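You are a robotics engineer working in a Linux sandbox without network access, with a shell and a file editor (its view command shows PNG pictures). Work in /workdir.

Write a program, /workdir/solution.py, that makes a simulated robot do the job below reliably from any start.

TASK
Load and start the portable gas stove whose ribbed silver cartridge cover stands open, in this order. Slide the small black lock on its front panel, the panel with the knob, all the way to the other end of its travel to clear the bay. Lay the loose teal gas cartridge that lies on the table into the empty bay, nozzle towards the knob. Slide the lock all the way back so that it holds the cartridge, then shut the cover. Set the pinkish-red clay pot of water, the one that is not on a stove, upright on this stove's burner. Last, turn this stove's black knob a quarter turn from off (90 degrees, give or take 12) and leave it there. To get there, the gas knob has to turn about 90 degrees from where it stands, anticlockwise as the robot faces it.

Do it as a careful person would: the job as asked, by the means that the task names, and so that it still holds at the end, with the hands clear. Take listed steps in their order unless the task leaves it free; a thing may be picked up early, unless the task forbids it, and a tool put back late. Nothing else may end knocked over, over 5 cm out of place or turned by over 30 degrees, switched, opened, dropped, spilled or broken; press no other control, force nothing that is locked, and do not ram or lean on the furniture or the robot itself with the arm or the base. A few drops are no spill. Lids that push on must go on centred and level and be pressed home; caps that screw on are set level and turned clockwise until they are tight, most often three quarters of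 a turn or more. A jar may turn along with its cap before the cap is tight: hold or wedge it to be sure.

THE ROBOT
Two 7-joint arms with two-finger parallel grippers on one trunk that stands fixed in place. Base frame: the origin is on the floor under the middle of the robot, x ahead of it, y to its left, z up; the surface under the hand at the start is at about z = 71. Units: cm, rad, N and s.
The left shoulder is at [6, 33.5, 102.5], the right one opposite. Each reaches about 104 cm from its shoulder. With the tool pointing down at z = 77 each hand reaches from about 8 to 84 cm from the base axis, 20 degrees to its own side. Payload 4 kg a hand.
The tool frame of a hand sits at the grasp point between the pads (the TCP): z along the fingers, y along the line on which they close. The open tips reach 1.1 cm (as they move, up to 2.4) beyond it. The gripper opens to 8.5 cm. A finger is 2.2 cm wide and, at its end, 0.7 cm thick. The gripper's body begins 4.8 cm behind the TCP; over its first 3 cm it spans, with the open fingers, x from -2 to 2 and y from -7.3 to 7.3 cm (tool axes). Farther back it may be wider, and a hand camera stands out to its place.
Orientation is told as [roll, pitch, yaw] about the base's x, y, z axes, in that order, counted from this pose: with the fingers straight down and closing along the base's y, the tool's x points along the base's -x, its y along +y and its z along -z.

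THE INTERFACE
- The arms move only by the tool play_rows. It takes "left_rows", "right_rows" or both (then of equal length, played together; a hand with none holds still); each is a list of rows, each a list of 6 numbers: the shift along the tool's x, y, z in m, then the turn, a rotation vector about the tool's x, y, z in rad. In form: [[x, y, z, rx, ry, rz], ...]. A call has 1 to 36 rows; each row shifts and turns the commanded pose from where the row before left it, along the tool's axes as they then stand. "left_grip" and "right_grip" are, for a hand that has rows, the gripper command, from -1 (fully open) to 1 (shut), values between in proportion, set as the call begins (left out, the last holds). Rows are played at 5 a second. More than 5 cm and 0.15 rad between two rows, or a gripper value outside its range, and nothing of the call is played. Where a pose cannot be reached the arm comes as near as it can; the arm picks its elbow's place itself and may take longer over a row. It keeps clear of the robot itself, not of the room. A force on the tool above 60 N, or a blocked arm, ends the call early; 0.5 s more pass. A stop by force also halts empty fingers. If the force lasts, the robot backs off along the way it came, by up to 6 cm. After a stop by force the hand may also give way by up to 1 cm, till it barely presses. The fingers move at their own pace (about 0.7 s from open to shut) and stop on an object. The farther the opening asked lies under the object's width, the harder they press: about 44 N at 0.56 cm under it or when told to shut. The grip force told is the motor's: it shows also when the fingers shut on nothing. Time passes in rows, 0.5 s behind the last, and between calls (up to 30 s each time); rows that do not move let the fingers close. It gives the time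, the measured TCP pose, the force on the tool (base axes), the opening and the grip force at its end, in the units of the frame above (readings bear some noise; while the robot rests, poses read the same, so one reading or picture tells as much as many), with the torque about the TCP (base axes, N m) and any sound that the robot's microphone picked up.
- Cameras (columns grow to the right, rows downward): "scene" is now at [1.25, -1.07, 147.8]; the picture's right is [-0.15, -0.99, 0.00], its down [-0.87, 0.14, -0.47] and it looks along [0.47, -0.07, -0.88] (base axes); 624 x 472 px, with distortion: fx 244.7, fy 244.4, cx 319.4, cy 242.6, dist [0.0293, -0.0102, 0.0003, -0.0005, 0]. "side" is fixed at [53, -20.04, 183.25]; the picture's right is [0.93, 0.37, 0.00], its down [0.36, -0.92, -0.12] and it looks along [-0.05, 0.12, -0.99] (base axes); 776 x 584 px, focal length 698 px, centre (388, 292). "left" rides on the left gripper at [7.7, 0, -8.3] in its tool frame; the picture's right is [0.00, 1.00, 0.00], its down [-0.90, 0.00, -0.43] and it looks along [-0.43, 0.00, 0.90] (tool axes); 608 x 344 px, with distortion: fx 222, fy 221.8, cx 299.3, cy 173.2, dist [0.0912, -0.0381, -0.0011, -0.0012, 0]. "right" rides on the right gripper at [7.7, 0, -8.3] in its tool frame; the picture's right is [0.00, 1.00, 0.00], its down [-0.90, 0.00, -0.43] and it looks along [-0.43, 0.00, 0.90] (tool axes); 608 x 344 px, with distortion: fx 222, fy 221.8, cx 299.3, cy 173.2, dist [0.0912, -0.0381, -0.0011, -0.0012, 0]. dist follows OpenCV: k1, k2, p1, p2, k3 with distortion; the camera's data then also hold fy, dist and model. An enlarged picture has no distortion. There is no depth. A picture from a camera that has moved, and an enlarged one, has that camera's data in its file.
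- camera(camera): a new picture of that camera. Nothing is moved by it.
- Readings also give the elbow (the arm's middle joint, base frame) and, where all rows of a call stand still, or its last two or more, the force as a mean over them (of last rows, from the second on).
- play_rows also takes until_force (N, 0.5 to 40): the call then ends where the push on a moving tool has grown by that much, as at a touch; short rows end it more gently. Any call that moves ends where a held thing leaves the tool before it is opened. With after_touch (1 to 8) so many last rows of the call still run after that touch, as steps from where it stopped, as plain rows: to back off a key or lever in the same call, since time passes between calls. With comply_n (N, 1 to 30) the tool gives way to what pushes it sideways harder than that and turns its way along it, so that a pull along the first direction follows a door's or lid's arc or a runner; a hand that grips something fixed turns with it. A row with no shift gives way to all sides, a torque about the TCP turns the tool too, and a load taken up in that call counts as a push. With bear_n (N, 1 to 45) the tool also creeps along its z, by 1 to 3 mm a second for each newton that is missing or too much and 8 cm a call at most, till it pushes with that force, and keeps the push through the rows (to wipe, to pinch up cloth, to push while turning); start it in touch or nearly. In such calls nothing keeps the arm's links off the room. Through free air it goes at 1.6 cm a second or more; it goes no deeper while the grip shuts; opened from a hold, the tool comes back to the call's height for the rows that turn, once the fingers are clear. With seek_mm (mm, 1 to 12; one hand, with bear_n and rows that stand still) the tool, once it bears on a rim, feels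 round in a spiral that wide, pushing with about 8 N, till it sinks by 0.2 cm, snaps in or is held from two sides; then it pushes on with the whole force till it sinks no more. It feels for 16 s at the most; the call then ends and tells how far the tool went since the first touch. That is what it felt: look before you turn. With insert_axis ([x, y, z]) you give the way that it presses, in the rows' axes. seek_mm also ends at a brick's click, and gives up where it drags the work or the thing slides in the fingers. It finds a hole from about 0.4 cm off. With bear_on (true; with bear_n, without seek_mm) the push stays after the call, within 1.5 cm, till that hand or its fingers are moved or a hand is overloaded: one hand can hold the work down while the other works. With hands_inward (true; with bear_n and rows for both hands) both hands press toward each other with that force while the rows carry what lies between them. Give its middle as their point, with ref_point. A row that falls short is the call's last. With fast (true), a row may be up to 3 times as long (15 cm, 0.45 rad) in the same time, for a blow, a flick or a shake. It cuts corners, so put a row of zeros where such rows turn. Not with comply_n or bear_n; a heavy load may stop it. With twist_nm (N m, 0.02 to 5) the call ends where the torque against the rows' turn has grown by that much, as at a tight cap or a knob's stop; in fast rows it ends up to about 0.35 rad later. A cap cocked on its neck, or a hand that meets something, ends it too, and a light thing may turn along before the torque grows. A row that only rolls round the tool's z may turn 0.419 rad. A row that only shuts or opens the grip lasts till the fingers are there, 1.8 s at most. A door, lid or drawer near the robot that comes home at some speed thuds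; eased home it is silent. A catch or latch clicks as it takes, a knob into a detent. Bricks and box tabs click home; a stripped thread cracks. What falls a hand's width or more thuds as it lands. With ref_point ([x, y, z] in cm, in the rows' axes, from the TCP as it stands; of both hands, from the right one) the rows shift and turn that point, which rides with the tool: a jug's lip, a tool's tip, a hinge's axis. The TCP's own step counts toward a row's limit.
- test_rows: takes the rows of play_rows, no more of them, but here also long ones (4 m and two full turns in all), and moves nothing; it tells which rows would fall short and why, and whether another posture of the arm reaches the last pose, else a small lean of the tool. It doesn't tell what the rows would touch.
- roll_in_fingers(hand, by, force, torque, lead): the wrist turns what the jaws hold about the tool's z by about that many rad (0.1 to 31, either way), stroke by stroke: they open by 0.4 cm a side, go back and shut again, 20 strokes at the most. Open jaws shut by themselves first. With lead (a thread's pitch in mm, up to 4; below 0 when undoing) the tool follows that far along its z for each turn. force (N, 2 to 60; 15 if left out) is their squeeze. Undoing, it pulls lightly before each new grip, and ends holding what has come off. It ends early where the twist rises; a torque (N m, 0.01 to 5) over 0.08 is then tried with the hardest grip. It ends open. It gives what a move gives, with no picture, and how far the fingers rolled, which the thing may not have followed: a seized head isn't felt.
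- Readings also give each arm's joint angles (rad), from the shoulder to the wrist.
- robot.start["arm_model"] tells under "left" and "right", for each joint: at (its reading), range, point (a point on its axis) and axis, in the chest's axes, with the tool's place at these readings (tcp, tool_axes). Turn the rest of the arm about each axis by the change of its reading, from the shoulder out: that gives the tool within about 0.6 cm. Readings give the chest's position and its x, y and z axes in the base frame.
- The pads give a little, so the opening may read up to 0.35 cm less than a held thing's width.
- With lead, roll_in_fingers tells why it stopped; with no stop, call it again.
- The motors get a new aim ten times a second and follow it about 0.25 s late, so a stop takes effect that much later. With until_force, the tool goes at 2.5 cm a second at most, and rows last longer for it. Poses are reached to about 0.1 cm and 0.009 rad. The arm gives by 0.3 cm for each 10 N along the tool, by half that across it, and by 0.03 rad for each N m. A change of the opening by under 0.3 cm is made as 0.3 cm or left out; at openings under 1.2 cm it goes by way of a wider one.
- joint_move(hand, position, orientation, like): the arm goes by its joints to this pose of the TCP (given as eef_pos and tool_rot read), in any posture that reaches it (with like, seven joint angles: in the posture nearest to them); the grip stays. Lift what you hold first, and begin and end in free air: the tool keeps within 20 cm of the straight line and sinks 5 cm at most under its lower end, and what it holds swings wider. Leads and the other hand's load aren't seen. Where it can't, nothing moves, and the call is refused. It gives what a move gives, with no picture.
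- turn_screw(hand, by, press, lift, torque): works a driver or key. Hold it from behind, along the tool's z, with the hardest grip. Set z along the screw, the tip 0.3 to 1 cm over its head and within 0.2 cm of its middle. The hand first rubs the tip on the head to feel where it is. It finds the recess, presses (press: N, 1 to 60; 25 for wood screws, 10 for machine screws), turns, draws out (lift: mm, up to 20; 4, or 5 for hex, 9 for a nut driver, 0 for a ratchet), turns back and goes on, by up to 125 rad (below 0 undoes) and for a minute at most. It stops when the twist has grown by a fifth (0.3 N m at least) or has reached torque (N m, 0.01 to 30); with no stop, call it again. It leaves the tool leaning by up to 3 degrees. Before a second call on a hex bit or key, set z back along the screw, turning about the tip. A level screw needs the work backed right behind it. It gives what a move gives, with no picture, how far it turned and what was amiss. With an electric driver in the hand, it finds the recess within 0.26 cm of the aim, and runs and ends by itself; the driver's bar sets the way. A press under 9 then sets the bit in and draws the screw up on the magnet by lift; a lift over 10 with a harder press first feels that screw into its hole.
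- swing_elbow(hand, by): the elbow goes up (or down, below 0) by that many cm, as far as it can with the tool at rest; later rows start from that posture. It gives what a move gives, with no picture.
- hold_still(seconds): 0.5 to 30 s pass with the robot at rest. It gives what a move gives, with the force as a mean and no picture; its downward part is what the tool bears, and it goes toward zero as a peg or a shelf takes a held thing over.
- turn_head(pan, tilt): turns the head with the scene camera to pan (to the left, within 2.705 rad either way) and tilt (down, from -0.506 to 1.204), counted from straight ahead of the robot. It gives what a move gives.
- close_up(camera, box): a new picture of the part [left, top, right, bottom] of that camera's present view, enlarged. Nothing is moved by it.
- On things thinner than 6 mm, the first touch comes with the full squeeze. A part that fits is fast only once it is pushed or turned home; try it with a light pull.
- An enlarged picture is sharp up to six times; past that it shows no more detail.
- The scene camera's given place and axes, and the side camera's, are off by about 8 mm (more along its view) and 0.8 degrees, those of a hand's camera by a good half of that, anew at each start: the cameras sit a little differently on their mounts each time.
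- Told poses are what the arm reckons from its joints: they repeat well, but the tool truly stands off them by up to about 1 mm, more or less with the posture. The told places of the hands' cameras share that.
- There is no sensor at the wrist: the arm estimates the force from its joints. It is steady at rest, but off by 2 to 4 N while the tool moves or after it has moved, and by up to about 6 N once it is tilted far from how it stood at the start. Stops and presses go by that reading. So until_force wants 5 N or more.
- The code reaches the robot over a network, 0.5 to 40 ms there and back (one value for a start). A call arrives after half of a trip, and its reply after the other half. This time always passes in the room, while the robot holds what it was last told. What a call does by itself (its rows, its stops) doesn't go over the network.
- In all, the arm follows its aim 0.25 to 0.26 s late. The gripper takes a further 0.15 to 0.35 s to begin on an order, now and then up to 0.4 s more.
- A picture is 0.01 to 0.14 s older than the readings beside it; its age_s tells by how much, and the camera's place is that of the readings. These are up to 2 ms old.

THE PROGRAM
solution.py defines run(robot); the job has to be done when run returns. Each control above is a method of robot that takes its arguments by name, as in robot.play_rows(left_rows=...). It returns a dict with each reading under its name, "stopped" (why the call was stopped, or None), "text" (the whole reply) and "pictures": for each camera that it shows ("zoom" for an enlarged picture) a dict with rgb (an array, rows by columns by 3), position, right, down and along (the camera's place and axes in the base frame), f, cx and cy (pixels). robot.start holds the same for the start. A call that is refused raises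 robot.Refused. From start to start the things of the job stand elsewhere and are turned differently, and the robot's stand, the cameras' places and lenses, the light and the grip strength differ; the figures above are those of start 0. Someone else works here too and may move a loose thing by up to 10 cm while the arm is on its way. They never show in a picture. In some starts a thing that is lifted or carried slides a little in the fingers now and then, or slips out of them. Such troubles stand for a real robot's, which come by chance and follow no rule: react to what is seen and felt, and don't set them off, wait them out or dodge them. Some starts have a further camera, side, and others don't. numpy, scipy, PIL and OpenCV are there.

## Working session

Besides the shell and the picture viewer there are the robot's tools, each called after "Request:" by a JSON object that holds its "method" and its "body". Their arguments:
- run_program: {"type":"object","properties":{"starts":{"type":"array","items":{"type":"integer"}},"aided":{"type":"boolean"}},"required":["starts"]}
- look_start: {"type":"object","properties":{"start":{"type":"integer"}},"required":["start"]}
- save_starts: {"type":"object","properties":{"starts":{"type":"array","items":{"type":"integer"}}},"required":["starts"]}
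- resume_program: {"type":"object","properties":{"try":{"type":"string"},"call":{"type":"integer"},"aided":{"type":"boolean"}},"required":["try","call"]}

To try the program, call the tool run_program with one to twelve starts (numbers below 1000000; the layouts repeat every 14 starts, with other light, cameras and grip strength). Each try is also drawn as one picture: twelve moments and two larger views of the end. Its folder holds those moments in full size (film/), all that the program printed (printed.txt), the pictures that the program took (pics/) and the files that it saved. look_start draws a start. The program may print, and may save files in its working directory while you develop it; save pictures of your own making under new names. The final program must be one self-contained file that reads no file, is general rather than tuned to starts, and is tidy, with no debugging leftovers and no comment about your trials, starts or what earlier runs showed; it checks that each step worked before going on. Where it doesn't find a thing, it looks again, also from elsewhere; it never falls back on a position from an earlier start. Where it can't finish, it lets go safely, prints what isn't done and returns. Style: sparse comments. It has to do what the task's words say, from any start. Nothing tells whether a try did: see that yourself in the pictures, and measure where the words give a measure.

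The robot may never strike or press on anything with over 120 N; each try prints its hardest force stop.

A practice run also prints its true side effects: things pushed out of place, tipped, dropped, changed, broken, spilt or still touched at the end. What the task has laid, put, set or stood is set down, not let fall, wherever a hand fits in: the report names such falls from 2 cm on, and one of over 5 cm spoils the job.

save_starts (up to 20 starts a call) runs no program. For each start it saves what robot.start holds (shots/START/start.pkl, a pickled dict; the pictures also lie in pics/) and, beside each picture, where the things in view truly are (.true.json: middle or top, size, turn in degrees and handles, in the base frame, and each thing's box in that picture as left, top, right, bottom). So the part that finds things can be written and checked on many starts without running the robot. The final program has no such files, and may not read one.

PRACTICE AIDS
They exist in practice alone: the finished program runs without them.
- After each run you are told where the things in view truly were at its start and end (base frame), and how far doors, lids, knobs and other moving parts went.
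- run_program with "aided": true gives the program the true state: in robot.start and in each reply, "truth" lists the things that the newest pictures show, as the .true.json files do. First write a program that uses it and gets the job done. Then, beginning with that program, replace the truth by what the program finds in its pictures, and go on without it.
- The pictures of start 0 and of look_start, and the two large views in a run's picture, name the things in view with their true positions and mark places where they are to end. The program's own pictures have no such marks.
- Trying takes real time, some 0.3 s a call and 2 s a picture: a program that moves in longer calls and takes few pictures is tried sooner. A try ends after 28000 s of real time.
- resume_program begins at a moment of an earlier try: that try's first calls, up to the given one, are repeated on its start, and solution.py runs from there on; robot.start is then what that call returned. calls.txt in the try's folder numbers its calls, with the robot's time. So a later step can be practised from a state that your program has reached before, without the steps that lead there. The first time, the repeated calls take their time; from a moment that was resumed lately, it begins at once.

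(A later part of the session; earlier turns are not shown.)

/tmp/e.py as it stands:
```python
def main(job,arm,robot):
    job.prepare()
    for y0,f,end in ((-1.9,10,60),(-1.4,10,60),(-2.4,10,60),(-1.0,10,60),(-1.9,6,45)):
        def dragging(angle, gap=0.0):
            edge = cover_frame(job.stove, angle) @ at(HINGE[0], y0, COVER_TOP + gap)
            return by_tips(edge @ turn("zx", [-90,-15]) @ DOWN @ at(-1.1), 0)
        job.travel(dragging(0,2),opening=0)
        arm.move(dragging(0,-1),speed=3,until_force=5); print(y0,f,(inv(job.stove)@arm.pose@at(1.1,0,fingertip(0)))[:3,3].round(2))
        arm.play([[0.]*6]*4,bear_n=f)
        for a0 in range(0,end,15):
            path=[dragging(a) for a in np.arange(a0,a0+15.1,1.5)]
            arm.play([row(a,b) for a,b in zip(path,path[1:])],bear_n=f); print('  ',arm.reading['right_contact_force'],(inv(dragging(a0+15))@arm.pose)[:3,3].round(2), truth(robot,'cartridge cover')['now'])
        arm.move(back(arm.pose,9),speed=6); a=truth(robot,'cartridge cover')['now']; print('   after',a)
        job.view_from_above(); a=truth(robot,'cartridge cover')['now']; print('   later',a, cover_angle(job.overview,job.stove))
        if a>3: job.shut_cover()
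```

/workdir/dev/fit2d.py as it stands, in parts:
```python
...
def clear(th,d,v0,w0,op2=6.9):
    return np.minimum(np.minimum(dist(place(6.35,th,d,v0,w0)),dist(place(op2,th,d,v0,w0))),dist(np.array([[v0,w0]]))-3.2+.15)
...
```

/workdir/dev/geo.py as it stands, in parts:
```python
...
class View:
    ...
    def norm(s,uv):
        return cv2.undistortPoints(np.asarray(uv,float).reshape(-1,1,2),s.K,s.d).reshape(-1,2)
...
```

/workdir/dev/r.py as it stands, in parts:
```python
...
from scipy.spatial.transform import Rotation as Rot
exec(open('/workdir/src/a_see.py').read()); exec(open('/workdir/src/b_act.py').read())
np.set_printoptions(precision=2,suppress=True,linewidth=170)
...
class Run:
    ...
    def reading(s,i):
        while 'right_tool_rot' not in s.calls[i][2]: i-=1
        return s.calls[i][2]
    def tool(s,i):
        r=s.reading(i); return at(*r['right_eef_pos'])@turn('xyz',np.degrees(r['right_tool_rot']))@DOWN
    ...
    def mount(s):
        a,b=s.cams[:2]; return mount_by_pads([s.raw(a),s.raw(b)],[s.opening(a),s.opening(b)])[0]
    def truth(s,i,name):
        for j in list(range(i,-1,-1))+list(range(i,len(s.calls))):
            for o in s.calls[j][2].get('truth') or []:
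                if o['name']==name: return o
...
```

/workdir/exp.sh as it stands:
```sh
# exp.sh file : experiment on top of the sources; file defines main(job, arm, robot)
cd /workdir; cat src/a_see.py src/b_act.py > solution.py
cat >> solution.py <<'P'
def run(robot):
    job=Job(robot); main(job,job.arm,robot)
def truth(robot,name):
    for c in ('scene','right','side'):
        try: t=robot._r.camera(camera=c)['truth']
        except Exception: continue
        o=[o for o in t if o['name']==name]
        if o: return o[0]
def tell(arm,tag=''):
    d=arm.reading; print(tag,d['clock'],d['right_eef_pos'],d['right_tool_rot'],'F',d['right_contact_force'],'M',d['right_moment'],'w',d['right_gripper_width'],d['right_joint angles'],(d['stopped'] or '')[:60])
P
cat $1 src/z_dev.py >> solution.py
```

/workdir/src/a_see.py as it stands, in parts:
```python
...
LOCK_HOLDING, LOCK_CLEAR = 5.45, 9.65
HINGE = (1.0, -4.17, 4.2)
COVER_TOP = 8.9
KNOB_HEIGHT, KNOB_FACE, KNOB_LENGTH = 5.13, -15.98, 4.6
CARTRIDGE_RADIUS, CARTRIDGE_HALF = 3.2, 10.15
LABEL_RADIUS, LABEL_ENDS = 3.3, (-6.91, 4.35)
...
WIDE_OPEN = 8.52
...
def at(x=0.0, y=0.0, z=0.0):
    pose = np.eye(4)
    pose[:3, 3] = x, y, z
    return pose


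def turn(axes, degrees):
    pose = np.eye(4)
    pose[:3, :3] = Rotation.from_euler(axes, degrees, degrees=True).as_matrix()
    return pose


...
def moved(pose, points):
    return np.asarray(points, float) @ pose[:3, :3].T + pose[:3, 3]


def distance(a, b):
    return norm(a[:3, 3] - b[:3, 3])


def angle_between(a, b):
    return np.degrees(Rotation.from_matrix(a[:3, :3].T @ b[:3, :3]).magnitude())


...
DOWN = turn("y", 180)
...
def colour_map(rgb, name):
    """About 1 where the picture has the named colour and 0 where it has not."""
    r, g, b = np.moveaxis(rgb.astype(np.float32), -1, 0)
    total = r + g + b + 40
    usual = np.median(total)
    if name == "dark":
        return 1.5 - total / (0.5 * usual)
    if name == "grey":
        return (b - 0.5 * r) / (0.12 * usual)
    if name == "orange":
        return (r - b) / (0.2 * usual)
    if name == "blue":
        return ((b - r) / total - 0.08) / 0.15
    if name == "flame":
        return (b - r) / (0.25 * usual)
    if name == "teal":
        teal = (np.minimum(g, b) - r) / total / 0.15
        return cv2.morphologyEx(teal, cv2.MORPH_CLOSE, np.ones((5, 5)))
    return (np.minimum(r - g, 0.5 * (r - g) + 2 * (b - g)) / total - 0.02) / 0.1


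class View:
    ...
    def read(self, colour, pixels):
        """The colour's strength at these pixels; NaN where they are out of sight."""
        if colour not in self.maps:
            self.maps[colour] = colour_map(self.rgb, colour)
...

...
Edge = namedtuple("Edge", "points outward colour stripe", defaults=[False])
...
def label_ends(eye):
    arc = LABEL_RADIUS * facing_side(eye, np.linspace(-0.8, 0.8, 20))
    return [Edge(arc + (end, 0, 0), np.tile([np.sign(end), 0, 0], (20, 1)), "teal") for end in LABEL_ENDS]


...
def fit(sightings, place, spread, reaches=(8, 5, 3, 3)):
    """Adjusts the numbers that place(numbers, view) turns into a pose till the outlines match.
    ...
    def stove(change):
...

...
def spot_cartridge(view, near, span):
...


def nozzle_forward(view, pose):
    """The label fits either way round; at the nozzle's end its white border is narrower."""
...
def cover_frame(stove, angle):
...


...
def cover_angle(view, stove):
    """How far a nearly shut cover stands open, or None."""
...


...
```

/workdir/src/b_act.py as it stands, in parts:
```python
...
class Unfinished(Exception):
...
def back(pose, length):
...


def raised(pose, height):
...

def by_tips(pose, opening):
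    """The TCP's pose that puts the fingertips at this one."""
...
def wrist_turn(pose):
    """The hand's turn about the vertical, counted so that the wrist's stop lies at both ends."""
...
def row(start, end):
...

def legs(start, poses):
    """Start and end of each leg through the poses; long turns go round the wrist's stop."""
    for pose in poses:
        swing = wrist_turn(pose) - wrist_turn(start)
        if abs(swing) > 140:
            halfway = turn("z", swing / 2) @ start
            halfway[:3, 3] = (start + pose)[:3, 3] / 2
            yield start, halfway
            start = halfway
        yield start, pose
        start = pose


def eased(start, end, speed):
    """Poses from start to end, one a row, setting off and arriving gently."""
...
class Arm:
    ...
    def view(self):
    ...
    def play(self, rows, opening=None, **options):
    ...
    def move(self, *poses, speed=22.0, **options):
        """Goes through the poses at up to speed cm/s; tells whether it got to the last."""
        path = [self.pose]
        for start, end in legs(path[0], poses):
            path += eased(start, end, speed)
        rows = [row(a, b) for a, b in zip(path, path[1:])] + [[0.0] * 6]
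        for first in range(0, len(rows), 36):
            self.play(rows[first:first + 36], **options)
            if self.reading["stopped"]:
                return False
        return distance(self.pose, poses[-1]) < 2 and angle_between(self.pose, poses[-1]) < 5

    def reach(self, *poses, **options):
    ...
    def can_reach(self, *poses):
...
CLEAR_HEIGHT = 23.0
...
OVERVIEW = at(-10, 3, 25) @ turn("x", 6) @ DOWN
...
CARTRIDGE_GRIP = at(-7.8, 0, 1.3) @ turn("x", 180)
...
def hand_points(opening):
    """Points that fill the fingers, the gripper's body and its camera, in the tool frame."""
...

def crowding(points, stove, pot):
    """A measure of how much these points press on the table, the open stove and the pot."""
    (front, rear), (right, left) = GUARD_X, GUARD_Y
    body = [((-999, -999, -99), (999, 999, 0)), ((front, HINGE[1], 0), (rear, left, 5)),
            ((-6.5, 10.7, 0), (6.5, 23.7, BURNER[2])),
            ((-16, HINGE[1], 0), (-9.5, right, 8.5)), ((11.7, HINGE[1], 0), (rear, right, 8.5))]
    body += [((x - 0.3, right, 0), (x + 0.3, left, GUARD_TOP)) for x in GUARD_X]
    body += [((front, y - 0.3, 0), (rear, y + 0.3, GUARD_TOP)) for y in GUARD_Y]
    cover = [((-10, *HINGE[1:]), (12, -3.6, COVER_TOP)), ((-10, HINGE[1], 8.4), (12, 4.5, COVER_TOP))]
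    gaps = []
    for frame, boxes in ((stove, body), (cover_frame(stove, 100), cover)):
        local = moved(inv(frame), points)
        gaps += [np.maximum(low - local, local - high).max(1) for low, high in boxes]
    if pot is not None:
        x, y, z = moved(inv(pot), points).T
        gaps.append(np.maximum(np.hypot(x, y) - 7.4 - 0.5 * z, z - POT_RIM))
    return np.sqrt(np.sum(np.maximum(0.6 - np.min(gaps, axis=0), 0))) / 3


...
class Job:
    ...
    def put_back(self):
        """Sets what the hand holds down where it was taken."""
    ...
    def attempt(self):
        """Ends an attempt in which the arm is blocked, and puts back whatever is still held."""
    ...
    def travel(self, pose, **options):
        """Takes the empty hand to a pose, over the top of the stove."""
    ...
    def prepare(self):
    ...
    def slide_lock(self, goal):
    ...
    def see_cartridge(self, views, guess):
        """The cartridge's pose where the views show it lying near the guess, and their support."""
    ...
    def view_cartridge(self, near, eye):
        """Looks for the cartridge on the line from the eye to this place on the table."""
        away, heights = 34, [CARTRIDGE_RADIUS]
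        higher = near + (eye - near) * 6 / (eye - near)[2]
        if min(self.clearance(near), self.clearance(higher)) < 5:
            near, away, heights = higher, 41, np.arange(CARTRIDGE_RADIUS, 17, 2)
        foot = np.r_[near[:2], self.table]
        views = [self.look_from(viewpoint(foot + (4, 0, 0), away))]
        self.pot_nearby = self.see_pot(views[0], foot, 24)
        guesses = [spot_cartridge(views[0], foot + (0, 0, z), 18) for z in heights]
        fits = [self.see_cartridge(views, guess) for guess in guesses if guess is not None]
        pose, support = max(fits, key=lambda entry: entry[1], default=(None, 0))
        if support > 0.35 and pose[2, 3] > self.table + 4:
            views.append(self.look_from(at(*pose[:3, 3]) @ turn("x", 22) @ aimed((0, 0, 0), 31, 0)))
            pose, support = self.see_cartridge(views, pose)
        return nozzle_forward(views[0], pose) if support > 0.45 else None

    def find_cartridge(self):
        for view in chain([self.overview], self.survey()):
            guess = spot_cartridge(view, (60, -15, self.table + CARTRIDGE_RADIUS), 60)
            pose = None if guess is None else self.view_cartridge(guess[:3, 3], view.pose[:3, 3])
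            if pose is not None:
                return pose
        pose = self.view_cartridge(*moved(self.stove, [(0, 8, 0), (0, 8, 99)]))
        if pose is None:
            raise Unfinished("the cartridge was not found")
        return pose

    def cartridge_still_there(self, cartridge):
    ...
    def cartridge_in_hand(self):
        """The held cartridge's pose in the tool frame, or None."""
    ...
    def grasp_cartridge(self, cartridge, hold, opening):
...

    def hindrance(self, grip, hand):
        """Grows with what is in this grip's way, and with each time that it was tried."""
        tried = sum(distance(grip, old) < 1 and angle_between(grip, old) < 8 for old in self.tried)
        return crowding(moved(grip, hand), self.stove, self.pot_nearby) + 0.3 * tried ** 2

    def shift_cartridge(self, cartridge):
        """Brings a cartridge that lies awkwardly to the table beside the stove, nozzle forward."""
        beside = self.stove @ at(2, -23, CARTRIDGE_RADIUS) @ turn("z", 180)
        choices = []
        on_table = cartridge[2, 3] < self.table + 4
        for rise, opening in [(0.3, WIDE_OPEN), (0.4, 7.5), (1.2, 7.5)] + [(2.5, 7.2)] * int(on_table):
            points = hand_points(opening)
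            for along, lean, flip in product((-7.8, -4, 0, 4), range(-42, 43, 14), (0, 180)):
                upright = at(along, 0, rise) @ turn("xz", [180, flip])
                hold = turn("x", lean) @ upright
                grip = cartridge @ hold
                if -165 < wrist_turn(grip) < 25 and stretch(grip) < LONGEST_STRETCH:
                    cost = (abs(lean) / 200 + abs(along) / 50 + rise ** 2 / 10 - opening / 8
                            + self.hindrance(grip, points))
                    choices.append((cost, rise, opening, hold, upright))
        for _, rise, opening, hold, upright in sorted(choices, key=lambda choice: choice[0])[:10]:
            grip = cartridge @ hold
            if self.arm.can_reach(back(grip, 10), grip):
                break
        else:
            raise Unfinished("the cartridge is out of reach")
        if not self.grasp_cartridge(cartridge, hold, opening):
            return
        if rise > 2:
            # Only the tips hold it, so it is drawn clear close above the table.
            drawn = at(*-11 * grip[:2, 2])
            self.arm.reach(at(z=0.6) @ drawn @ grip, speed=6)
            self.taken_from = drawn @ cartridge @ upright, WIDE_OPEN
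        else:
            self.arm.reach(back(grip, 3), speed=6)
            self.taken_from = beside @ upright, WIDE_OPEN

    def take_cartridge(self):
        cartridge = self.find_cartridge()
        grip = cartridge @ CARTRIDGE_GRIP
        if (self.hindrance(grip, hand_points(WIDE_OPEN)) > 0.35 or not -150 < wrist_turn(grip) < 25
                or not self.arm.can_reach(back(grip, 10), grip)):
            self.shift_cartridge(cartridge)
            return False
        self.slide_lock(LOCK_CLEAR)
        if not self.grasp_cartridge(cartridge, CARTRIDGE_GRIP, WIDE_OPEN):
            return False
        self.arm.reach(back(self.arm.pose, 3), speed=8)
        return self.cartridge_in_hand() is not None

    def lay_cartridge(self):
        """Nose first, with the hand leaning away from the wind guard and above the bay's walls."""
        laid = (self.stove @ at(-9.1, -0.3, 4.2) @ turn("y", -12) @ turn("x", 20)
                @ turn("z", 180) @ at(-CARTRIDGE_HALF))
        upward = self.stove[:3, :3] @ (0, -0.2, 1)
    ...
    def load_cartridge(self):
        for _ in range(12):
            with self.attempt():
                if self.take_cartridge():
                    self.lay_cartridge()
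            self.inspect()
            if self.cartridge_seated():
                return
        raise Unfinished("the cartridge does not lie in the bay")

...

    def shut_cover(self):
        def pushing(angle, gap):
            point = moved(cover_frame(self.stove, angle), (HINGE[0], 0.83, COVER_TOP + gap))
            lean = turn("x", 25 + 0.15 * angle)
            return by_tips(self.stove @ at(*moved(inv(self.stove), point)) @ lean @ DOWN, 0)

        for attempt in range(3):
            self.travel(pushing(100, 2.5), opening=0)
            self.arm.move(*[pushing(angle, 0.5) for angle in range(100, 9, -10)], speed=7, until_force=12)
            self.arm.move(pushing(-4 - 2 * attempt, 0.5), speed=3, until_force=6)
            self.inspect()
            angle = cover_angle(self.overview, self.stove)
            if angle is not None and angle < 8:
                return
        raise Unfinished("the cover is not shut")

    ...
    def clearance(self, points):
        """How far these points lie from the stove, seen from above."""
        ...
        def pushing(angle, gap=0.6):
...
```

View /tmp/a.png

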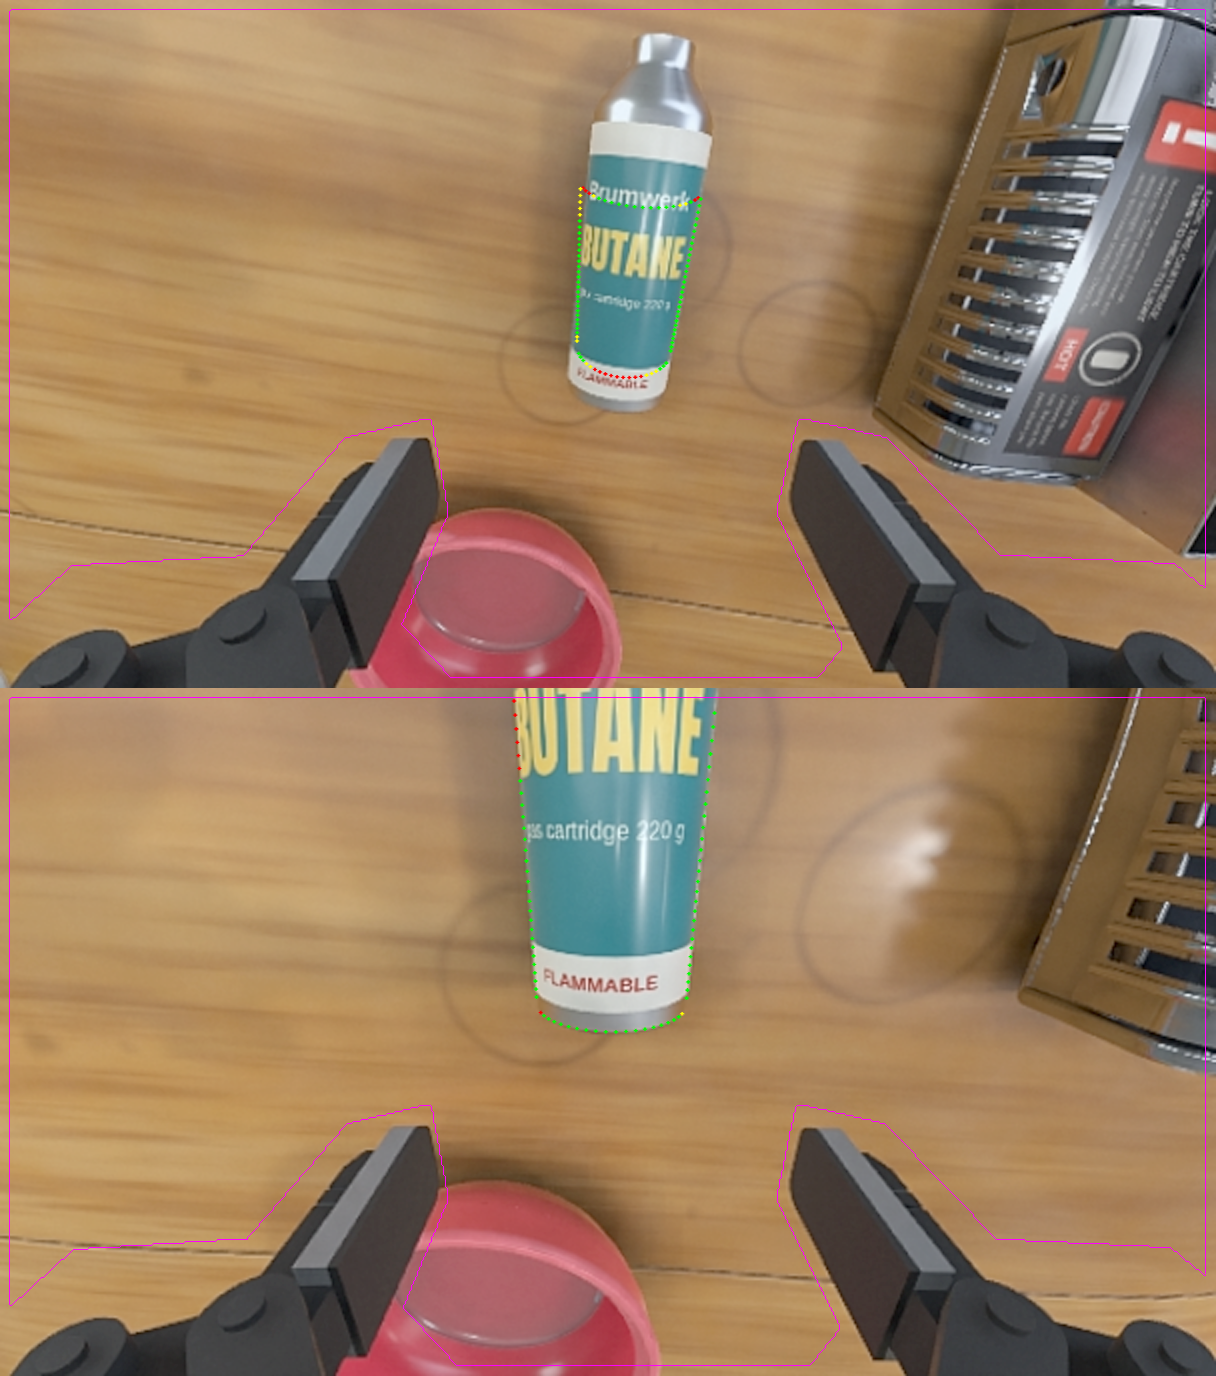

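```bash
cd /workdir && python - <<'P'
s=open('src/a_see.py').read()
s=s.replace('''    if name == "teal":
        teal = (np.minimum(g, b) - r) / total / 0.15
        return cv2.morphologyEx(teal, cv2.MORPH_CLOSE, np.ones((5, 5)))
''','''    if name in ("teal", "teal on white"):
        teal = cv2.morphologyEx((np.minimum(g, b) - r) / total / 0.15, cv2.MORPH_CLOSE, np.ones((5, 5)))
        return teal if name == "teal" else np.maximum(teal, 0)
''')
s=s.replace('''    return [Edge(arc + (end, 0, 0), np.tile([np.sign(end), 0, 0], (20, 1)), "teal") for end in LABEL_ENDS]
''','''    return [Edge(arc + (end, 0, 0), np.tile([np.sign(end), 0, 0], (20, 1)), "teal on white")
            for end in LABEL_ENDS]
''')
open('src/a_see.py','w').write(s)
s=open('src/b_act.py').read()
s=s.replace('''        fits = [self.see_cartridge(views, guess) for guess in guesses if guess is not None]
''','''        fits = [self.see_cartridge(views, guess @ at(along))
                for guess in guesses if guess is not None for along in (0, -1.5, 1.5)]
''')
open('src/b_act.py','w').write(s)
P
cat > dev/tcart.py <<'P'
exec(open('dev/r.py').read())
import re,os
class J(Job):
    def __init__(s): pass
for d in sorted(glob.glob('runs/0[12]*')):
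    if not os.path.exists(d+'/log.txt') or int(d[5:8])<19: continue
    L=open(d+'/log.txt').read()
    ids=sorted({int(x) for x in re.findall(r'#(\d+) == view_cartridge',L)})
    if not ids: continue
    r=Run(d[5:]); m=r.mount(); j=J(); j.table=71.0; out=[]
    for i in ids:
        o=r.truth(i,'gas cartridge')
        if o['centre'][2]>74.6: continue
        v=r.view(i,m); t=time.time()
        g=spot_cartridge(v,np.r_[o['centre'][:2],74.2],18)
        if g is None: out.append('none'); continue
        fits=[j.see_cartridge([v],g@at(a)) for a in (0,-1.5,1.5)]
        es=[norm(nozzle_forward(v,p)[:2,3]-o['centre'][:2]) for p,s in fits]; k=np.argmax([s for p,s in fits])
        bad=[round(s,2) for (p,s),e in zip(fits,es) if e>es[k]+.5]
        out.append('%.1f/%.2f%s'%(es[k],fits[k][1],bad or ''))
    print(d[5:],*out,'t%.1f'%(time.time()-t))
P
python dev/tcart.py
```

```text
022_start11 0.1/1.00[np.float64(0.7)] 0.0/1.00[np.float64(0.68)] t0.3
023_start7 0.2/1.00[np.float64(0.66)] 0.3/0.99[np.float64(0.67)] 0.3/0.99[np.float64(0.67)] 0.3/0.98[np.float64(0.65)] 0.3/0.99[np.float64(0.66)] 0.3/0.98[np.float64(0.65)] 0.3/0.99[np.float64(0.66)] 0.3/1.00[np.float64(0.65)] 0.2/0.97[np.float64(0.65)] 0.2/1.00[np.float64(0.64)] none 0.2/0.72[np.float64(0.48)] 0.2/0.76[np.float64(0.64)] 0.3/0.97 0.2/1.00[np.float64(0.7)] t0.3
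024_start7 0.1/1.00[np.float64(0.71)] 0.2/0.85[np.float64(0.6)] 0.2/1.00[np.float64(0.74)] t0.3
025_start7 0.1/1.00[np.float64(0.73)] 0.4/0.95[np.float64(0.67)] 0.3/1.00[np.float64(0.67)] t0.3
026_start7 0.1/1.00[np.float64(0.74)] 0.4/1.00[np.float64(0.74)] 0.3/1.00[np.float64(0.71)] 0.2/1.00[np.float64(0.73)] t0.3
027_start1 0.1/1.00[np.float64(0.73)] t0.3
027_start10 0.2/1.00[np.float64(0.69)] t0.3
027_start11 0.1/1.00[np.float64(0.72)] t0.3
027_start2 0.1/1.00[np.float64(0.69)] t0.3
027_start6 0.3/1.00[np.float64(0.73)] t0.3
028_start101 0.1/1.00[np.float64(0.72)] t0.3
028_start102 0.1/1.00[np.float64(0.73)] t0.3
028_start103 0.1/1.00[np.float64(0.72)] t0.3
028_start104 0.2/1.00[np.float64(0.72)] 0.1/0.94[np.float64(0.61)] t0.4
028_start105 0.0/1.00[np.float64(0.72)] 0.0/0.93[np.float64(0.65)] t0.3
028_start106 0.2/1.00[np.float64(0.74)] t0.3
028_start107 0.1/1.00[np.float64(0.73)] t0.3
028_start108 0.1/1.00[np.float64(0.68)] 0.2/0.99 0.2/1.00 0.2/0.98 0.2/0.98 0.2/1.00 0.2/1.00 0.2/1.00[np.float64(0.78)] 0.2/0.99 0.2/1.00[np.float64(0.77)] 0.2/1.00 0.1/1.00[np.float64(0.78)] t0.3
```

```bash
cd /workdir && python - <<'P'
s=open('src/b_act.py').read()
def rep(a,b):
    global s
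    assert s.count(a)==1,(s.count(a),a)
    s=s.replace(a,b)
rep('''def crowding(points, stove, pot):
    """A measure of how much these points press on the table, the open stove and the pot."""''','''def crowding(points, stove, cover_turn, pot):
    """A measure of how much these points press on the table, the stove and the pot."""''')
rep("(cover_frame(stove, 100), cover)","(cover_frame(stove, cover_turn), cover)")
rep('''        pose = self.view_cartridge(*moved(self.stove, [(0, 8, 0), (0, 8, 99)]))
        if pose is None:
            raise Unfinished("the cartridge was not found")
        return pose
''','''        return self.view_cartridge(*moved(self.stove, [(0, 8, 0), (0, 8, 99)]))
''')
rep('''    def hindrance(self, grip, hand):
        """Grows with what is in this grip's way, and with each time that it was tried."""
        tried = sum(distance(grip, old) < 1 and angle_between(grip, old) < 8 for old in self.tried)
        return crowding(moved(grip, hand), self.stove, self.pot_nearby) + 0.3 * tried ** 2
''','''    def hindrance(self, grip, hand, cover_turn):
        """Grows with what is in this grip's way, and with each time that it has failed."""
        tried = sum(distance(grip, old) < 1 and angle_between(grip, old) < 8 for old in self.tried)
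        return crowding(moved(grip, hand), self.stove, cover_turn, self.pot_nearby) + 0.3 * tried ** 2
''')
rep('''        choices = []
        on_table''','''        choices, cover_turn = [], 0 if self.cover_shut() else COVER_OPEN
        on_table''')
rep("+ self.hindrance(grip, points))","+ self.hindrance(grip, points, cover_turn))")
rep('''            self.taken_from = beside @ upright, WIDE_OPEN

    def take_cartridge(self):
        cartridge = self.find_cartridge()
        grip = cartridge @ CARTRIDGE_GRIP
        if (self.hindrance(grip, hand_points(WIDE_OPEN)) > 0.35 or not -150 < wrist_turn(grip) < 25
                or not self.arm.can_reach(back(grip, 10), grip)):
            self.shift_cartridge(cartridge)
            return False
        self.slide_lock(LOCK_CLEAR)
        if not self.grasp_cartridge(cartridge, CARTRIDGE_GRIP, WIDE_OPEN):
            return False
        self.arm.reach(back(self.arm.pose, 3), speed=8)
        return self.cartridge_in_hand() is not None
''','''            self.taken_from = beside @ upright, WIDE_OPEN

    def lies_well(self, cartridge):
        """Whether the cartridge is clear of the cover's swing and can be taken by its base."""
        grip = cartridge @ CARTRIDGE_GRIP
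        return (self.clearance(moved(cartridge, [(-10, 0, 0), (0, 0, 0), (8, 0, 0)])).min() > 9.5
                and self.hindrance(grip, hand_points(WIDE_OPEN), COVER_OPEN) < 0.35
                and -150 < wrist_turn(grip) < 25 and self.arm.can_reach(back(grip, 10), grip))

    def take_cartridge(self, cartridge):
        self.slide_lock(LOCK_CLEAR)
        if not self.grasp_cartridge(cartridge, CARTRIDGE_GRIP, WIDE_OPEN):
            return False
        self.arm.reach(back(self.arm.pose, 3), speed=8)
        if self.cartridge_in_hand() is None:
            return False
        self.tried.clear()
        return True
''')
rep('''        for _ in range(12):
            with self.attempt():
                if self.take_cartridge():
                    self.lay_cartridge()
''','''        for _ in range(14):
            with self.attempt():
                cartridge = self.find_cartridge()
                if cartridge is not None and not self.lies_well(cartridge):
                    self.shift_cartridge(cartridge)
                elif self.cover_shut():
                    self.open_cover()
                elif cartridge is None:
                    raise Unfinished("the cartridge was not found")
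                elif self.take_cartridge(cartridge):
                    self.lay_cartridge()
''')
rep('''    def shut_cover(self):
''','''    def cover_shut(self):
        angle = cover_angle(self.overview, self.stove)
        return angle is not None and angle < 8

    def open_cover(self):
        """Should something knock the cover shut, a fingertip's friction rolls it past its balance."""
        def dragging(angle, gap=0.0):
            edge = cover_frame(self.stove, angle) @ at(HINGE[0], -1.4, COVER_TOP + gap)
            return by_tips(edge @ turn("zx", [-90, -15]) @ DOWN @ at(-1.1), 0)

        self.travel(dragging(0, 2), opening=0)
        self.arm.move(dragging(0, -1), speed=3, until_force=5)
        self.arm.play([[0.0] * 6] * 4, bear_n=12)
        for first in range(0, 60, 15):
            path = [dragging(angle) for angle in np.linspace(first, first + 15, 11)]
            self.arm.play(rows_along(path), bear_n=12)
            if distance(self.arm.pose, path[-1]) > 1.6:
                break
        self.arm.move(back(self.arm.pose, 9), speed=6)

    def shut_cover(self):
''')
rep('''pushing(100, 2.5)''','''pushing(COVER_OPEN, 2.5)''')
rep('''            self.arm.move(*[pushing(angle, 0.5) for angle in range(100, 9, -10)], speed=7, until_force=12)
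''','''            arc = [pushing(angle, 0.5) for angle in range(COVER_OPEN, 9, -10)]
            self.arm.move(*arc, speed=7, until_force=12)
''')
rep('''            angle = cover_angle(self.overview, self.stove)
            if angle is not None and angle < 8:
                return
''','''            if self.cover_shut():
                return
''')
rep('''def legs(start, poses):''','''def rows_along(path):
    return [row(start, end) for start, end in zip(path, path[1:])]


def legs(start, poses):''')
rep("rows = [row(a, b) for a, b in zip(path, path[1:])] + [[0.0] * 6]","rows = rows_along(path) + [[0.0] * 6]")
open('src/b_act.py','w').write(s)
s=open('src/a_see.py').read()
rep("COVER_TOP = 8.9\n","COVER_TOP, COVER_OPEN = 8.9, 100\n")
open('src/a_see.py','w').write(s)
P
cat > dev/drop.py <<'P'
class Enough(Exception): pass
def main(job,arm,robot):
    rng=np.random.default_rng(SEED)
    job.prepare()
    state={'n':0,'k':0}
    find=job.find_cartridge
    def counted():
        state['k']+=1
        if state['fresh']:
            state['fresh']=False
            o=truth(robot,'gas cartridge'); c=truth(robot,'cartridge cover')
            print('  ->',o and (moved(inv(job.stove),o['centre']).round(1).tolist(),o['yaw'],o['tilt']),'cover',c and c['now'],'#',_N[0])
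        return find()
    job.find_cartridge=counted; state['fresh']=False
    def lay():
        print('   taken at attempt',state['k']); state['k']=0; state['n']+=1
        if state['n']>DROPS: raise Enough()
        laid = (job.stove @ at(-9.1, -0.3, 4.2) @ turn("y", -12) @ turn("x", 20) @ turn("z", 180) @ at(-CARTRIDGE_HALF))
        upward = job.stove[:3, :3] @ (0, -0.2, 1)
        path=[arm.pose]
        for a,b in legs(arm.pose,[raised(arm.pose,job.table+CLEAR_HEIGHT),at(*15*upward)@laid@CARTRIDGE_GRIP,at(*8*upward)@laid@CARTRIDGE_GRIP]): path+=eased(a,b,15)
        rows=rows_along(path)
        cut=int(np.clip(len(rows)-rng.integers(*RANGE),1,len(rows)-1))
        for f in range(0,cut,36): arm.play(rows[f:min(cut,f+36)])
        p=(inv(job.stove)@arm.pose)[:3,3]
        arm.play(rows[cut:cut+3]+[[0.]*6]*2,rng.choice([6.5,6.8,WIDE_OPEN])); job.taken_from=None
        arm.grip(WIDE_OPEN)
        print(state['n'],'drop at',p.round(1)); state['fresh']=True
    job.lay_cartridge=lay
    for _ in range(4):
        try: job.load_cartridge(); print('seated'); return
        except Enough: job.put_back(); return
        except Unfinished as e:
            if state['k']>8 or 'does not lie' not in str(e): print('FAILED',e); return
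P
(echo "SEED=3; RANGE=(6,13); DROPS=6"; cat dev/drop.py) > /tmp/e.py; sh exp.sh /tmp/e.py
python - <<'P'
exec(open('/workdir/dev/r.py').read())
import re,os
res=[]
for d in sorted(glob.glob('/workdir/runs/02[3-8]*')):
    L=open(d+'/log.txt').read(); r=Run(d.split('/')[-1]); m=r.mount(); S=r.stove()
    for i in r.cams:
        if distance(r.tool(i),S@OVERVIEW)<1:
            c=r.truth(i,'cartridge cover')['now']
            (a,),sup=fit([(r.view(i,m),cover_outline)],lambda x,view:cover_frame(S,x[0]),[5])
            res.append((c,sup))
res=np.array(res); print('open',np.sort(res[res[:,0]>50,1])[-6:],'shut',np.sort(res[res[:,0]<50,1])[:6],len(res))
P
```

```text
open [0.27 0.27 0.28 0.29 0.3  0.36] shut [0.59 0.66 0.67 0.76 0.76 0.76] 124
```

Request:
{"method": "resume_program", "body": {"try": "020_start7", "call": 34, "aided": true}}

```text
start 7: the program ran to its end; ended at 174 s after 102 calls; force stops 0; side effects: none; picture: runs/033_start7/film.png
truly, at the start (base frame, cm): cartridge lock middle [43.9, 6.1, 78.2], slid to 4.2 (shut 0.0, open 4.2); gas cartridge middle [52.8, -17.0, 74.2], turned -90.0 degrees; first stove cartridge bay top [51.1, 4.2, 72.9], turned -86.0 degrees; cartridge cover middle [51.8, -4.2, 77.3], turned to 100.0 degrees (shut 0.0, open 100.0); clay pot middle [91.0, -22.9, 74.5], turned -132.0 degrees; first stove burner top [48.7, 21.2, 80.9], turned -86.0 degrees; gas knob middle [36.0, 2.9, 76.1], turned to 0.0 degrees (shut 0.0, open 100.0); wind guard middle [48.7, 21.2, 80.9], turned -86.0 degrees; gas stove middle [49.0, 16.4, 76.0], turned -86.0 degrees; folded hand towel middle [46.1, 43.1, 72.2], its own corners [[36.7, 48.3, 71.3], [36.6, 47.5, 71.9], [35.7, 46.6, 72.4], [37.3, 48.3, 73.0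]], 27% lying open
truly, at the end (base frame, cm): cartridge lock middle [43.5, 10.3, 78.2], slid to -0.0 (shut 0.0, open 4.2); gas cartridge middle [50.8, 4.0, 76.2], turned -84.0 degrees; cartridge cover middle [51.7, -4.2, 77.3], turned to 100.0 degrees (shut 0.0, open 100.0); clay pot middle [91.0, -22.9, 74.5], turned -132.0 degrees; first stove burner top [48.7, 21.2, 80.9], turned -86.0 degrees; gas knob middle [36.0, 3.0, 76.1], turned to 0.0 degrees (shut 0.0, open 100.0); wind guard middle [48.7, 21.2, 80.9], turned -86.0 degrees; gas stove middle [49.0, 16.4, 76.0], turned -86.0 degrees; wooden pestle middle [48.1, 67.2, 85.1], turned -100.0 degrees; folded hand towel middle [46.1, 43.1, 72.2], its own corners [[36.7, 48.3, 71.3], [36.6, 47.5, 71.9], [35.7, 46.6, 72.4], [37.3, 48.3, 73.0]], 27% lying open; wooden mortar middle [46.7, 70.4, 79.4], turned -50.0 degrees
truly, parts that move: cartridge lock slides from 0 (shut) to 42 (open) mm: 42 at the start, -0 to 42 on the way, -0 at the end; cartridge cover turns from 0 (shut) to 100 (open) degrees: 100 at the start, 99.9 to 100 on the way, 100 at the end; gas knob turns from 0 (shut) to 100 (open) degrees: 0 at the start, 0 to 0 on the way, 0 at the end
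   taken at attempt 1
1 drop at [  8.7 -18.2  23.3]
  -> ([4.9, -12.8, 3.3], -92.0, 90) cover 100.0 # 41
Interrupted: stopped in row 10 (right hand): the held thing left the tool; the commanded pose is now the measured one
   taken at attempt 3
2 drop at [ 8.5 -7.6 24. ]
seated
```

```bash
cd /workdir && cat > dev/scen.py <<'P'
class Enough(Exception): pass
def main(job,arm,robot):
    job.prepare()
    state={'k':0,'fresh':False}; todo=list(SCEN)
    find=job.find_cartridge; real=job.lay_cartridge
    def counted():
        state['k']+=1
        o=truth(robot,'gas cartridge'); c=truth(robot,'cartridge cover')
        print('  ->',o and (moved(inv(job.stove),o['centre']).round(1).tolist(),o['yaw'],o['tilt']),'cover',c and c['now'],'#',_N[0])
        if state['k']>8: raise Enough()
        return find()
    job.find_cartridge=counted
    def lay():
        print('   taken at attempt',state['k']); state['k']=0
        if not todo: return real()
        x,y,z,yaw,pitch,roll,shut=todo.pop(0)
        if shut:
            grip=job.taken_from; job.put_back(); job.shut_cover()
            if x is None: return
            c=find(); job.take_cartridge(c)
        goal=job.stove@at(x,y,z)@turn('z',yaw)@turn('y',-pitch)@turn('x',roll)@turn('z',180)@CARTRIDGE_GRIP
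        arm.reach(raised(arm.pose,job.table+26),raised(goal,job.table+26),speed=15); arm.move(goal,speed=8,until_force=8)
        arm.grip(7.2); job.taken_from=None
        arm.move(back(arm.pose,6))
        print('drop at',(x,y,z,yaw,pitch,roll,shut))
    job.lay_cartridge=lay
    for _ in range(4):
        try: job.load_cartridge(); print('seated'); return
        except Enough: print('FAILED'); return
        except Unfinished as e:
            if 'does not lie' not in str(e): print('FAILED',e); return
P
(echo "SCEN=[(None,0,0,0,0,0,1),(2,0.5,13.5,0,0,15,1),(4,0,11,0,12,20,0)]"; cat dev/scen.py) > /tmp/e.py; sh exp.sh /tmp/e.py
```

```text
(no output)
```

Request:
{"method": "resume_program", "body": {"try": "020_start7", "call": 34, "aided": true}}

```text
start 7: the program ran to its end; ended at 330 s after 200 calls; force stops 1, the hardest at 60 N; side effects: none; picture: runs/034_start7/film.png
truly, at the start (base frame, cm): cartridge lock middle [43.9, 6.1, 78.2], slid to 4.2 (shut 0.0, open 4.2); gas cartridge middle [52.8, -17.0, 74.2], turned -90.0 degrees; first stove cartridge bay top [51.1, 4.2, 72.9], turned -86.0 degrees; cartridge cover middle [51.8, -4.2, 77.3], turned to 100.0 degrees (shut 0.0, open 100.0); clay pot middle [91.0, -22.9, 74.5], turned -132.0 degrees; first stove burner top [48.7, 21.2, 80.9], turned -86.0 degrees; gas knob middle [36.0, 2.9, 76.1], turned to 0.0 degrees (shut 0.0, open 100.0); wind guard middle [48.7, 21.2, 80.9], turned -86.0 degrees; gas stove middle [49.0, 16.4, 76.0], turned -86.0 degrees; folded hand towel middle [46.1, 43.1, 72.2], its own corners [[36.7, 48.3, 71.3], [36.6, 47.5, 71.9], [35.7, 46.6, 72.4], [37.3, 48.3, 73.0]], 27% lying open
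truly, at the end (base frame, cm): cartridge lock middle [43.5, 10.3, 78.2], slid to 0.0 (shut 0.0, open 4.2); gas cartridge middle [52.9, -16.9, 74.2], turned -90.0 degrees; cartridge cover middle [51.2, 2.7, 78.9], turned to -0.0 degrees (shut 0.0, open 100.0); clay pot middle [91.0, -22.9, 74.5], turned -132.0 degrees; first stove burner top [48.7, 21.2, 80.9], turned -86.0 degrees; gas knob middle [36.0, 2.9, 76.1], turned to 0.0 degrees (shut 0.0, open 100.0); wind guard middle [48.7, 21.2, 80.9], turned -86.0 degrees; gas stove middle [49.0, 16.4, 76.0], turned -86.0 degrees; wooden pestle middle [48.1, 67.2, 85.1], turned -100.0 degrees; folded hand towel middle [46.1, 43.1, 72.2], its own corners [[36.7, 48.3, 71.3], [36.6, 47.5, 71.9], [35.7, 46.6, 72.4], [37.3, 48.3, 73.0]], 27% lying open; wooden mortar middle [46.7, 70.4, 79.4], turned -50.0 degrees
truly, parts that move: cartridge lock slides from 0 (shut) to 42 (open) mm: 42 at the start, -0 to 42 on the way, 0 at the end; cartridge cover turns from 0 (shut) to 100 (open) degrees: 100 at the start, -0 to 100 on the way, -0 at the end; gas knob turns from 0 (shut) to 100 (open) degrees: 0 at the start, 0 to 0 on the way, 0 at the end
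  -> ([1.0, -21.3, 3.2], -90.0, 90) cover 100.0 # 23
   taken at attempt 1
  -> ([1.1, -21.2, 3.2], -90.0, 90) cover -0.0 # 51
  -> ([1.1, -21.2, 3.2], -90.0, 90) cover -0.0 # 67
  -> ([1.1, -21.2, 3.2], -90.0, 90) cover -0.0 # 83
  -> ([1.1, -21.2, 3.2], -90.0, 90) cover -0.0 # 99
  -> ([1.1, -21.2, 3.2], -90.0, 90) cover -0.0 # 115
  -> ([1.1, -21.2, 3.2], -90.0, 90) cover -0.0 # 132
  -> ([1.1, -21.2, 3.2], -90.0, 90) cover -0.0 # 148
  -> ([1.1, -21.2, 3.2], -90.0, 90) cover -0.0 # 164
  -> ([1.1, -21.2, 3.2], -90.0, 90) cover -0.0 # 180
FAILED
```

```bash
cd /workdir && ./lg 034 '#56' 26; grep "force" runs/034*/log.txt | grep -v "changed by\|until_force" | cut -c1-250
```

```text
233.2 #126   rows 10 {'bear_n': 12} [51.5, -0.48, 81.81] F [-0.5, -2.3, -0.2] w 0.0 q [0.1, 1.0, -1.0, 1.4, 0.8, 1.0, 0.5] stopped in row 6 (right hand): the force on the tool passed its limit at 60 N (the reading
```

```bash
cd /workdir && Q=1 ./lg 034 '#5[5-9] ' 22;  Q=1 ./lg 034 '#12[0-2] ' 12; Q=1 ./lg 032 '== prepare' 14
```

```text
106.5 #55 == lies_well True
106.5 #55 cover_angle 0.88
106.5 #55 == cover_shut True
112.0 #57   rows 22 {g 1.0} [51.28, 2.48, 93.93] F [0.6, 0.0, -2.3] w 0.0 q [0.6, 0.9, -0.4, 0.9, 0.4, 1.6, 0.7] 
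113.5 #58   rows 5  [51.25, 2.43, 84.64] F [0.2, 0.9, -0.6] w 0.0 q [0.6, 1.0, -0.3, 1.1, 0.5, 1.4, 0.7] 
115.6 #59   rows 9 {uf: 5} [51.24, 2.47, 82.59] F [0.4, 0.6, -0.5] w 0.0 q [0.6, 1.0, -0.3, 1.1, 0.5, 1.3, 0.6] STOP 7 touch
116.9 #60   rows 4 {'bear_n': 12} [51.24, 2.46, 82.57] F [-2.8, -0.3, 13.2] w 0.0 q [0.6, 1.0, -0.3, 1.1, 0.5, 1.3, 0.6] 
119.5 #61   rows 10 {'bear_n': 12} [51.48, 0.65, 82.4] F [-0.2, 3.5, 8.7] w 0.0 q [0.4, 0.9, -0.4, 1.4, 0.4, 1.0, 0.7] 
122.0 #62   rows 10 {'bear_n': 12} [51.61, -1.65, 80.44] F [0.5, -5.2, 4.2] w 0.0 q [0.1, 0.9, -0.6, 1.6, 0.3, 0.7, 0.9] 
125.2 #63   rows 13  [51.72, -3.89, 89.07] F [0.2, -1.3, -1.5] w 0.0 q [0.0, 0.7, -0.7, 1.5, 0.2, 0.9, 1.0] 
125.2 #63 == open_cover None
126.3 #64   rows 3  [51.75, -3.92, 93.95] F [0.0, -0.5, -1.2] w 0.0 q [0.0, 0.7, -0.7, 1.4, 0.2, 1.0, 1.0] 
130.9 #66   rows 20 {g -1.0} [39.91, 6.42, 96.0] F [-0.2, -1.2, -0.5] w 8.51 q [0.3, 0.7, -1.0, 1.4, 0.6, 1.2, 1.9] 
130.9 #67   camera right
130.9 #67 fit_pose ([50.04 4.26 71.01 | 0.0 0.0 4.8] 1.00)
130.9 #67 == inspect None
130.9 #67 fit_pose ([51.16 4.27 76.16 | 0.0 0.0 -175.3] 0.00)
130.9 #67 == cartridge_seated False
134.6 #69   rows 12 {g -1.0} [58.65, -17.35, 94.25] F [-1.1, -1.1, 0.7] w 8.51 q [-0.1, 1.0, -1.0, 1.0, 0.7, 1.6, 2.6] 
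134.6 #70   camera right
134.6 #70 see_pot None
134.6 #70 see_cartridge ([55.47 -16.88 74.19 | 0.0 0.0 0.1] 1.00)
224.1 #121   rows 22 {g 1.0} [51.31, 2.48, 93.94] F [1.5, 0.2, -1.3] w 0.0 q [0.5, 1.0, -0.9, 0.9, 0.8, 1.7, 0.5] 
225.6 #122   rows 5  [51.22, 2.39, 84.66] F [-0.5, 1.2, 0.9] w 0.0 q [0.4, 1.1, -0.8, 1.1, 0.9, 1.5, 0.5] 
227.6 #123   rows 9 {uf: 5} [51.23, 2.44, 82.58] F [0.4, 0.1, 1.6] w 0.0 q [0.4, 1.1, -0.8, 1.1, 0.9, 1.5, 0.4] STOP 7 touch
229.0 #124   rows 4 {'bear_n': 12} [51.22, 2.44, 82.56] F [-1.8, -1.0, 12.0] w 0.0 q [0.4, 1.1, -0.8, 1.1, 0.9, 1.5, 0.4] 
231.5 #125   rows 10 {'bear_n': 12} [51.36, 0.76, 82.37] F [-1.1, 3.9, 8.5] w 0.0 q [0.2, 1.0, -0.9, 1.4, 0.8, 1.2, 0.4] 
233.2 #126   rows 10 {'bear_n': 12} [51.5, -0.48, 81.81] F [-0.5, -2.3, -0.2] w 0.0 q [0.1, 1.0, -1.0, 1.4, 0.8, 1.0, 0.5] STOP 6 force on the tool passed its limit at 60 N (the reading
235.7 #127   rows 10 {'bear_n': 12} [51.6, -2.0, 79.4] F [1.6, -3.7, -0.9] w 0.0 q [-0.2, 1.1, -1.1, 1.6, 0.8, 0.8, 0.6] 
238.9 #128   rows 13  [51.9, -5.24, 87.84] F [-0.4, -1.9, -2.6] w 0.0 q [-0.3, 1.0, -1.2, 1.6, 0.7, 0.9, 0.7] 
238.9 #128 == open_cover None
240.2 #129   rows 4  [51.88, -5.26, 93.96] F [-1.7, -1.0, -1.3] w 0.0 q [-0.3, 0.9, -1.3, 1.5, 0.6, 1.1, 0.7] 
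245.0 #131   rows 21 {g -1.0} [39.82, 6.32, 96.09] F [0.7, -0.8, 0.1] w 8.51 q [0.2, 1.0, -1.4, 1.4, 0.9, 1.4, 1.7] 
245.0 #132   camera right
128.8 #23 == prepare None
133.6 #25   rows 21 {g 1.0} [46.29, 6.73, 93.93] F [-0.3, -0.4, 0.9] w 0.0 q [0.8, 0.8, -0.1, 0.9, 0.3, 1.6, 0.7] 
135.1 #26   rows 5  [46.49, 6.74, 84.74] F [1.8, 0.3, 0.2] w 0.0 q [0.8, 0.9, -0.1, 1.1, 0.3, 1.3, 0.6] 
137.2 #27   rows 10 {uf: 5} [46.43, 6.77, 82.58] F [1.6, 0.8, 1.6] w 0.0 q [0.8, 1.0, -0.1, 1.1, 0.3, 1.3, 0.6] STOP 8 touch
138.4 #28   rows 4 {'bear_n': 10} [46.43, 6.76, 82.57] F [-0.7, 1.2, 9.2] w 0.0 q [0.8, 1.0, -0.1, 1.1, 0.3, 1.3, 0.6] 
141.0 #29   rows 10 {'bear_n': 10} [46.61, 4.97, 82.62] F [-1.3, 2.8, 10.6] w 0.0 q [0.6, 0.8, -0.2, 1.4, 0.2, 0.9, 0.8] 
143.5 #30   rows 10 {'bear_n': 10} [46.87, 2.62, 82.33] F [-1.5, 2.1, 8.7] w 0.0 q [0.3, 0.8, -0.4, 1.6, 0.1, 0.7, 1.0] 
146.0 #31   rows 10 {'bear_n': 10} [47.02, 0.59, 81.34] F [0.6, -1.0, 9.6] w 0.0 q [-0.0, 0.9, -0.7, 1.8, 0.0, 0.4, 1.2] 
148.5 #32   rows 10 {'bear_n': 10} [47.17, -1.02, 79.79] F [-1.0, -1.6, 9.4] w 0.0 q [-0.3, 1.1, -0.9, 1.9, 0.0, 0.3, 1.4] 
151.6 #33   rows 13  [47.59, -7.06, 85.96] F [0.5, 2.4, 1.8] w 0.0 q [-0.5, 1.0, -1.0, 1.9, 0.0, 0.5, 1.5] 
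153.0 #34   rows 4  [47.52, -7.03, 94.02] F [1.5, 1.9, 1.3] w 0.0 q [-0.6, 0.8, -1.1, 1.8, -0.0, 0.7, 1.4] 
157.9 #36   rows 22 {g -1.0} [35.14, 11.16, 96.13] F [1.5, -0.2, 1.7] w 8.48 q [0.4, 0.7, -1.0, 1.4, 0.6, 1.2, 1.8] 
157.9 #37   camera right cartridge=([46.1, 8.9, 76.2], -85.0, 90) cover=100.0
157.9 #37 fit_pose ([45.36 9.14 71.04 | 0.0 0.0 4.9] 1.00)
```

```bash
cd /workdir && cat > /tmp/e.py <<'P'
def main(job,arm,robot):
    job.prepare(); job.shut_cover()
    def pose(kind,x,y,gap):
        edge=job.stove@at(x,y,COVER_TOP+gap)
        if kind=='edge': return by_tips(edge@turn('zx',[-90,-15])@DOWN@at(-1.1),0),0
        if kind=='flat': return by_tips(edge@DOWN,0),0
        if kind=='outer': return by_tips(edge@turn('x',20)@DOWN@at(y=0.7),0),0
        return by_tips(edge@turn('x',25)@DOWN@at(y=-3.5),7),7
    for kind in ('edge','flat','outer','pad'):
        p,o=pose(kind,0,0.5,2); job.travel(p,opening=o)
        arm.move(pose(kind,0,0.5,-1)[0],speed=3,until_force=5); z=(inv(pose(kind,0,0.5,0)[0])@arm.pose)[:3,3]
        arm.play([[0.]*6]*6,bear_n=15); F=[]
        for way in (1,1,-1,-1):
            arm.play([row(pose(kind,0,0,0)[0],pose(kind,0.1*way,0,0)[0])]*8,bear_n=15); F.append(arm.reading['right_contact_force'])
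        print(kind,z.round(2),F)
        arm.move(at(z=3)@arm.pose)
P
sh exp.sh /tmp/e.py
```

```text
(no output)
```

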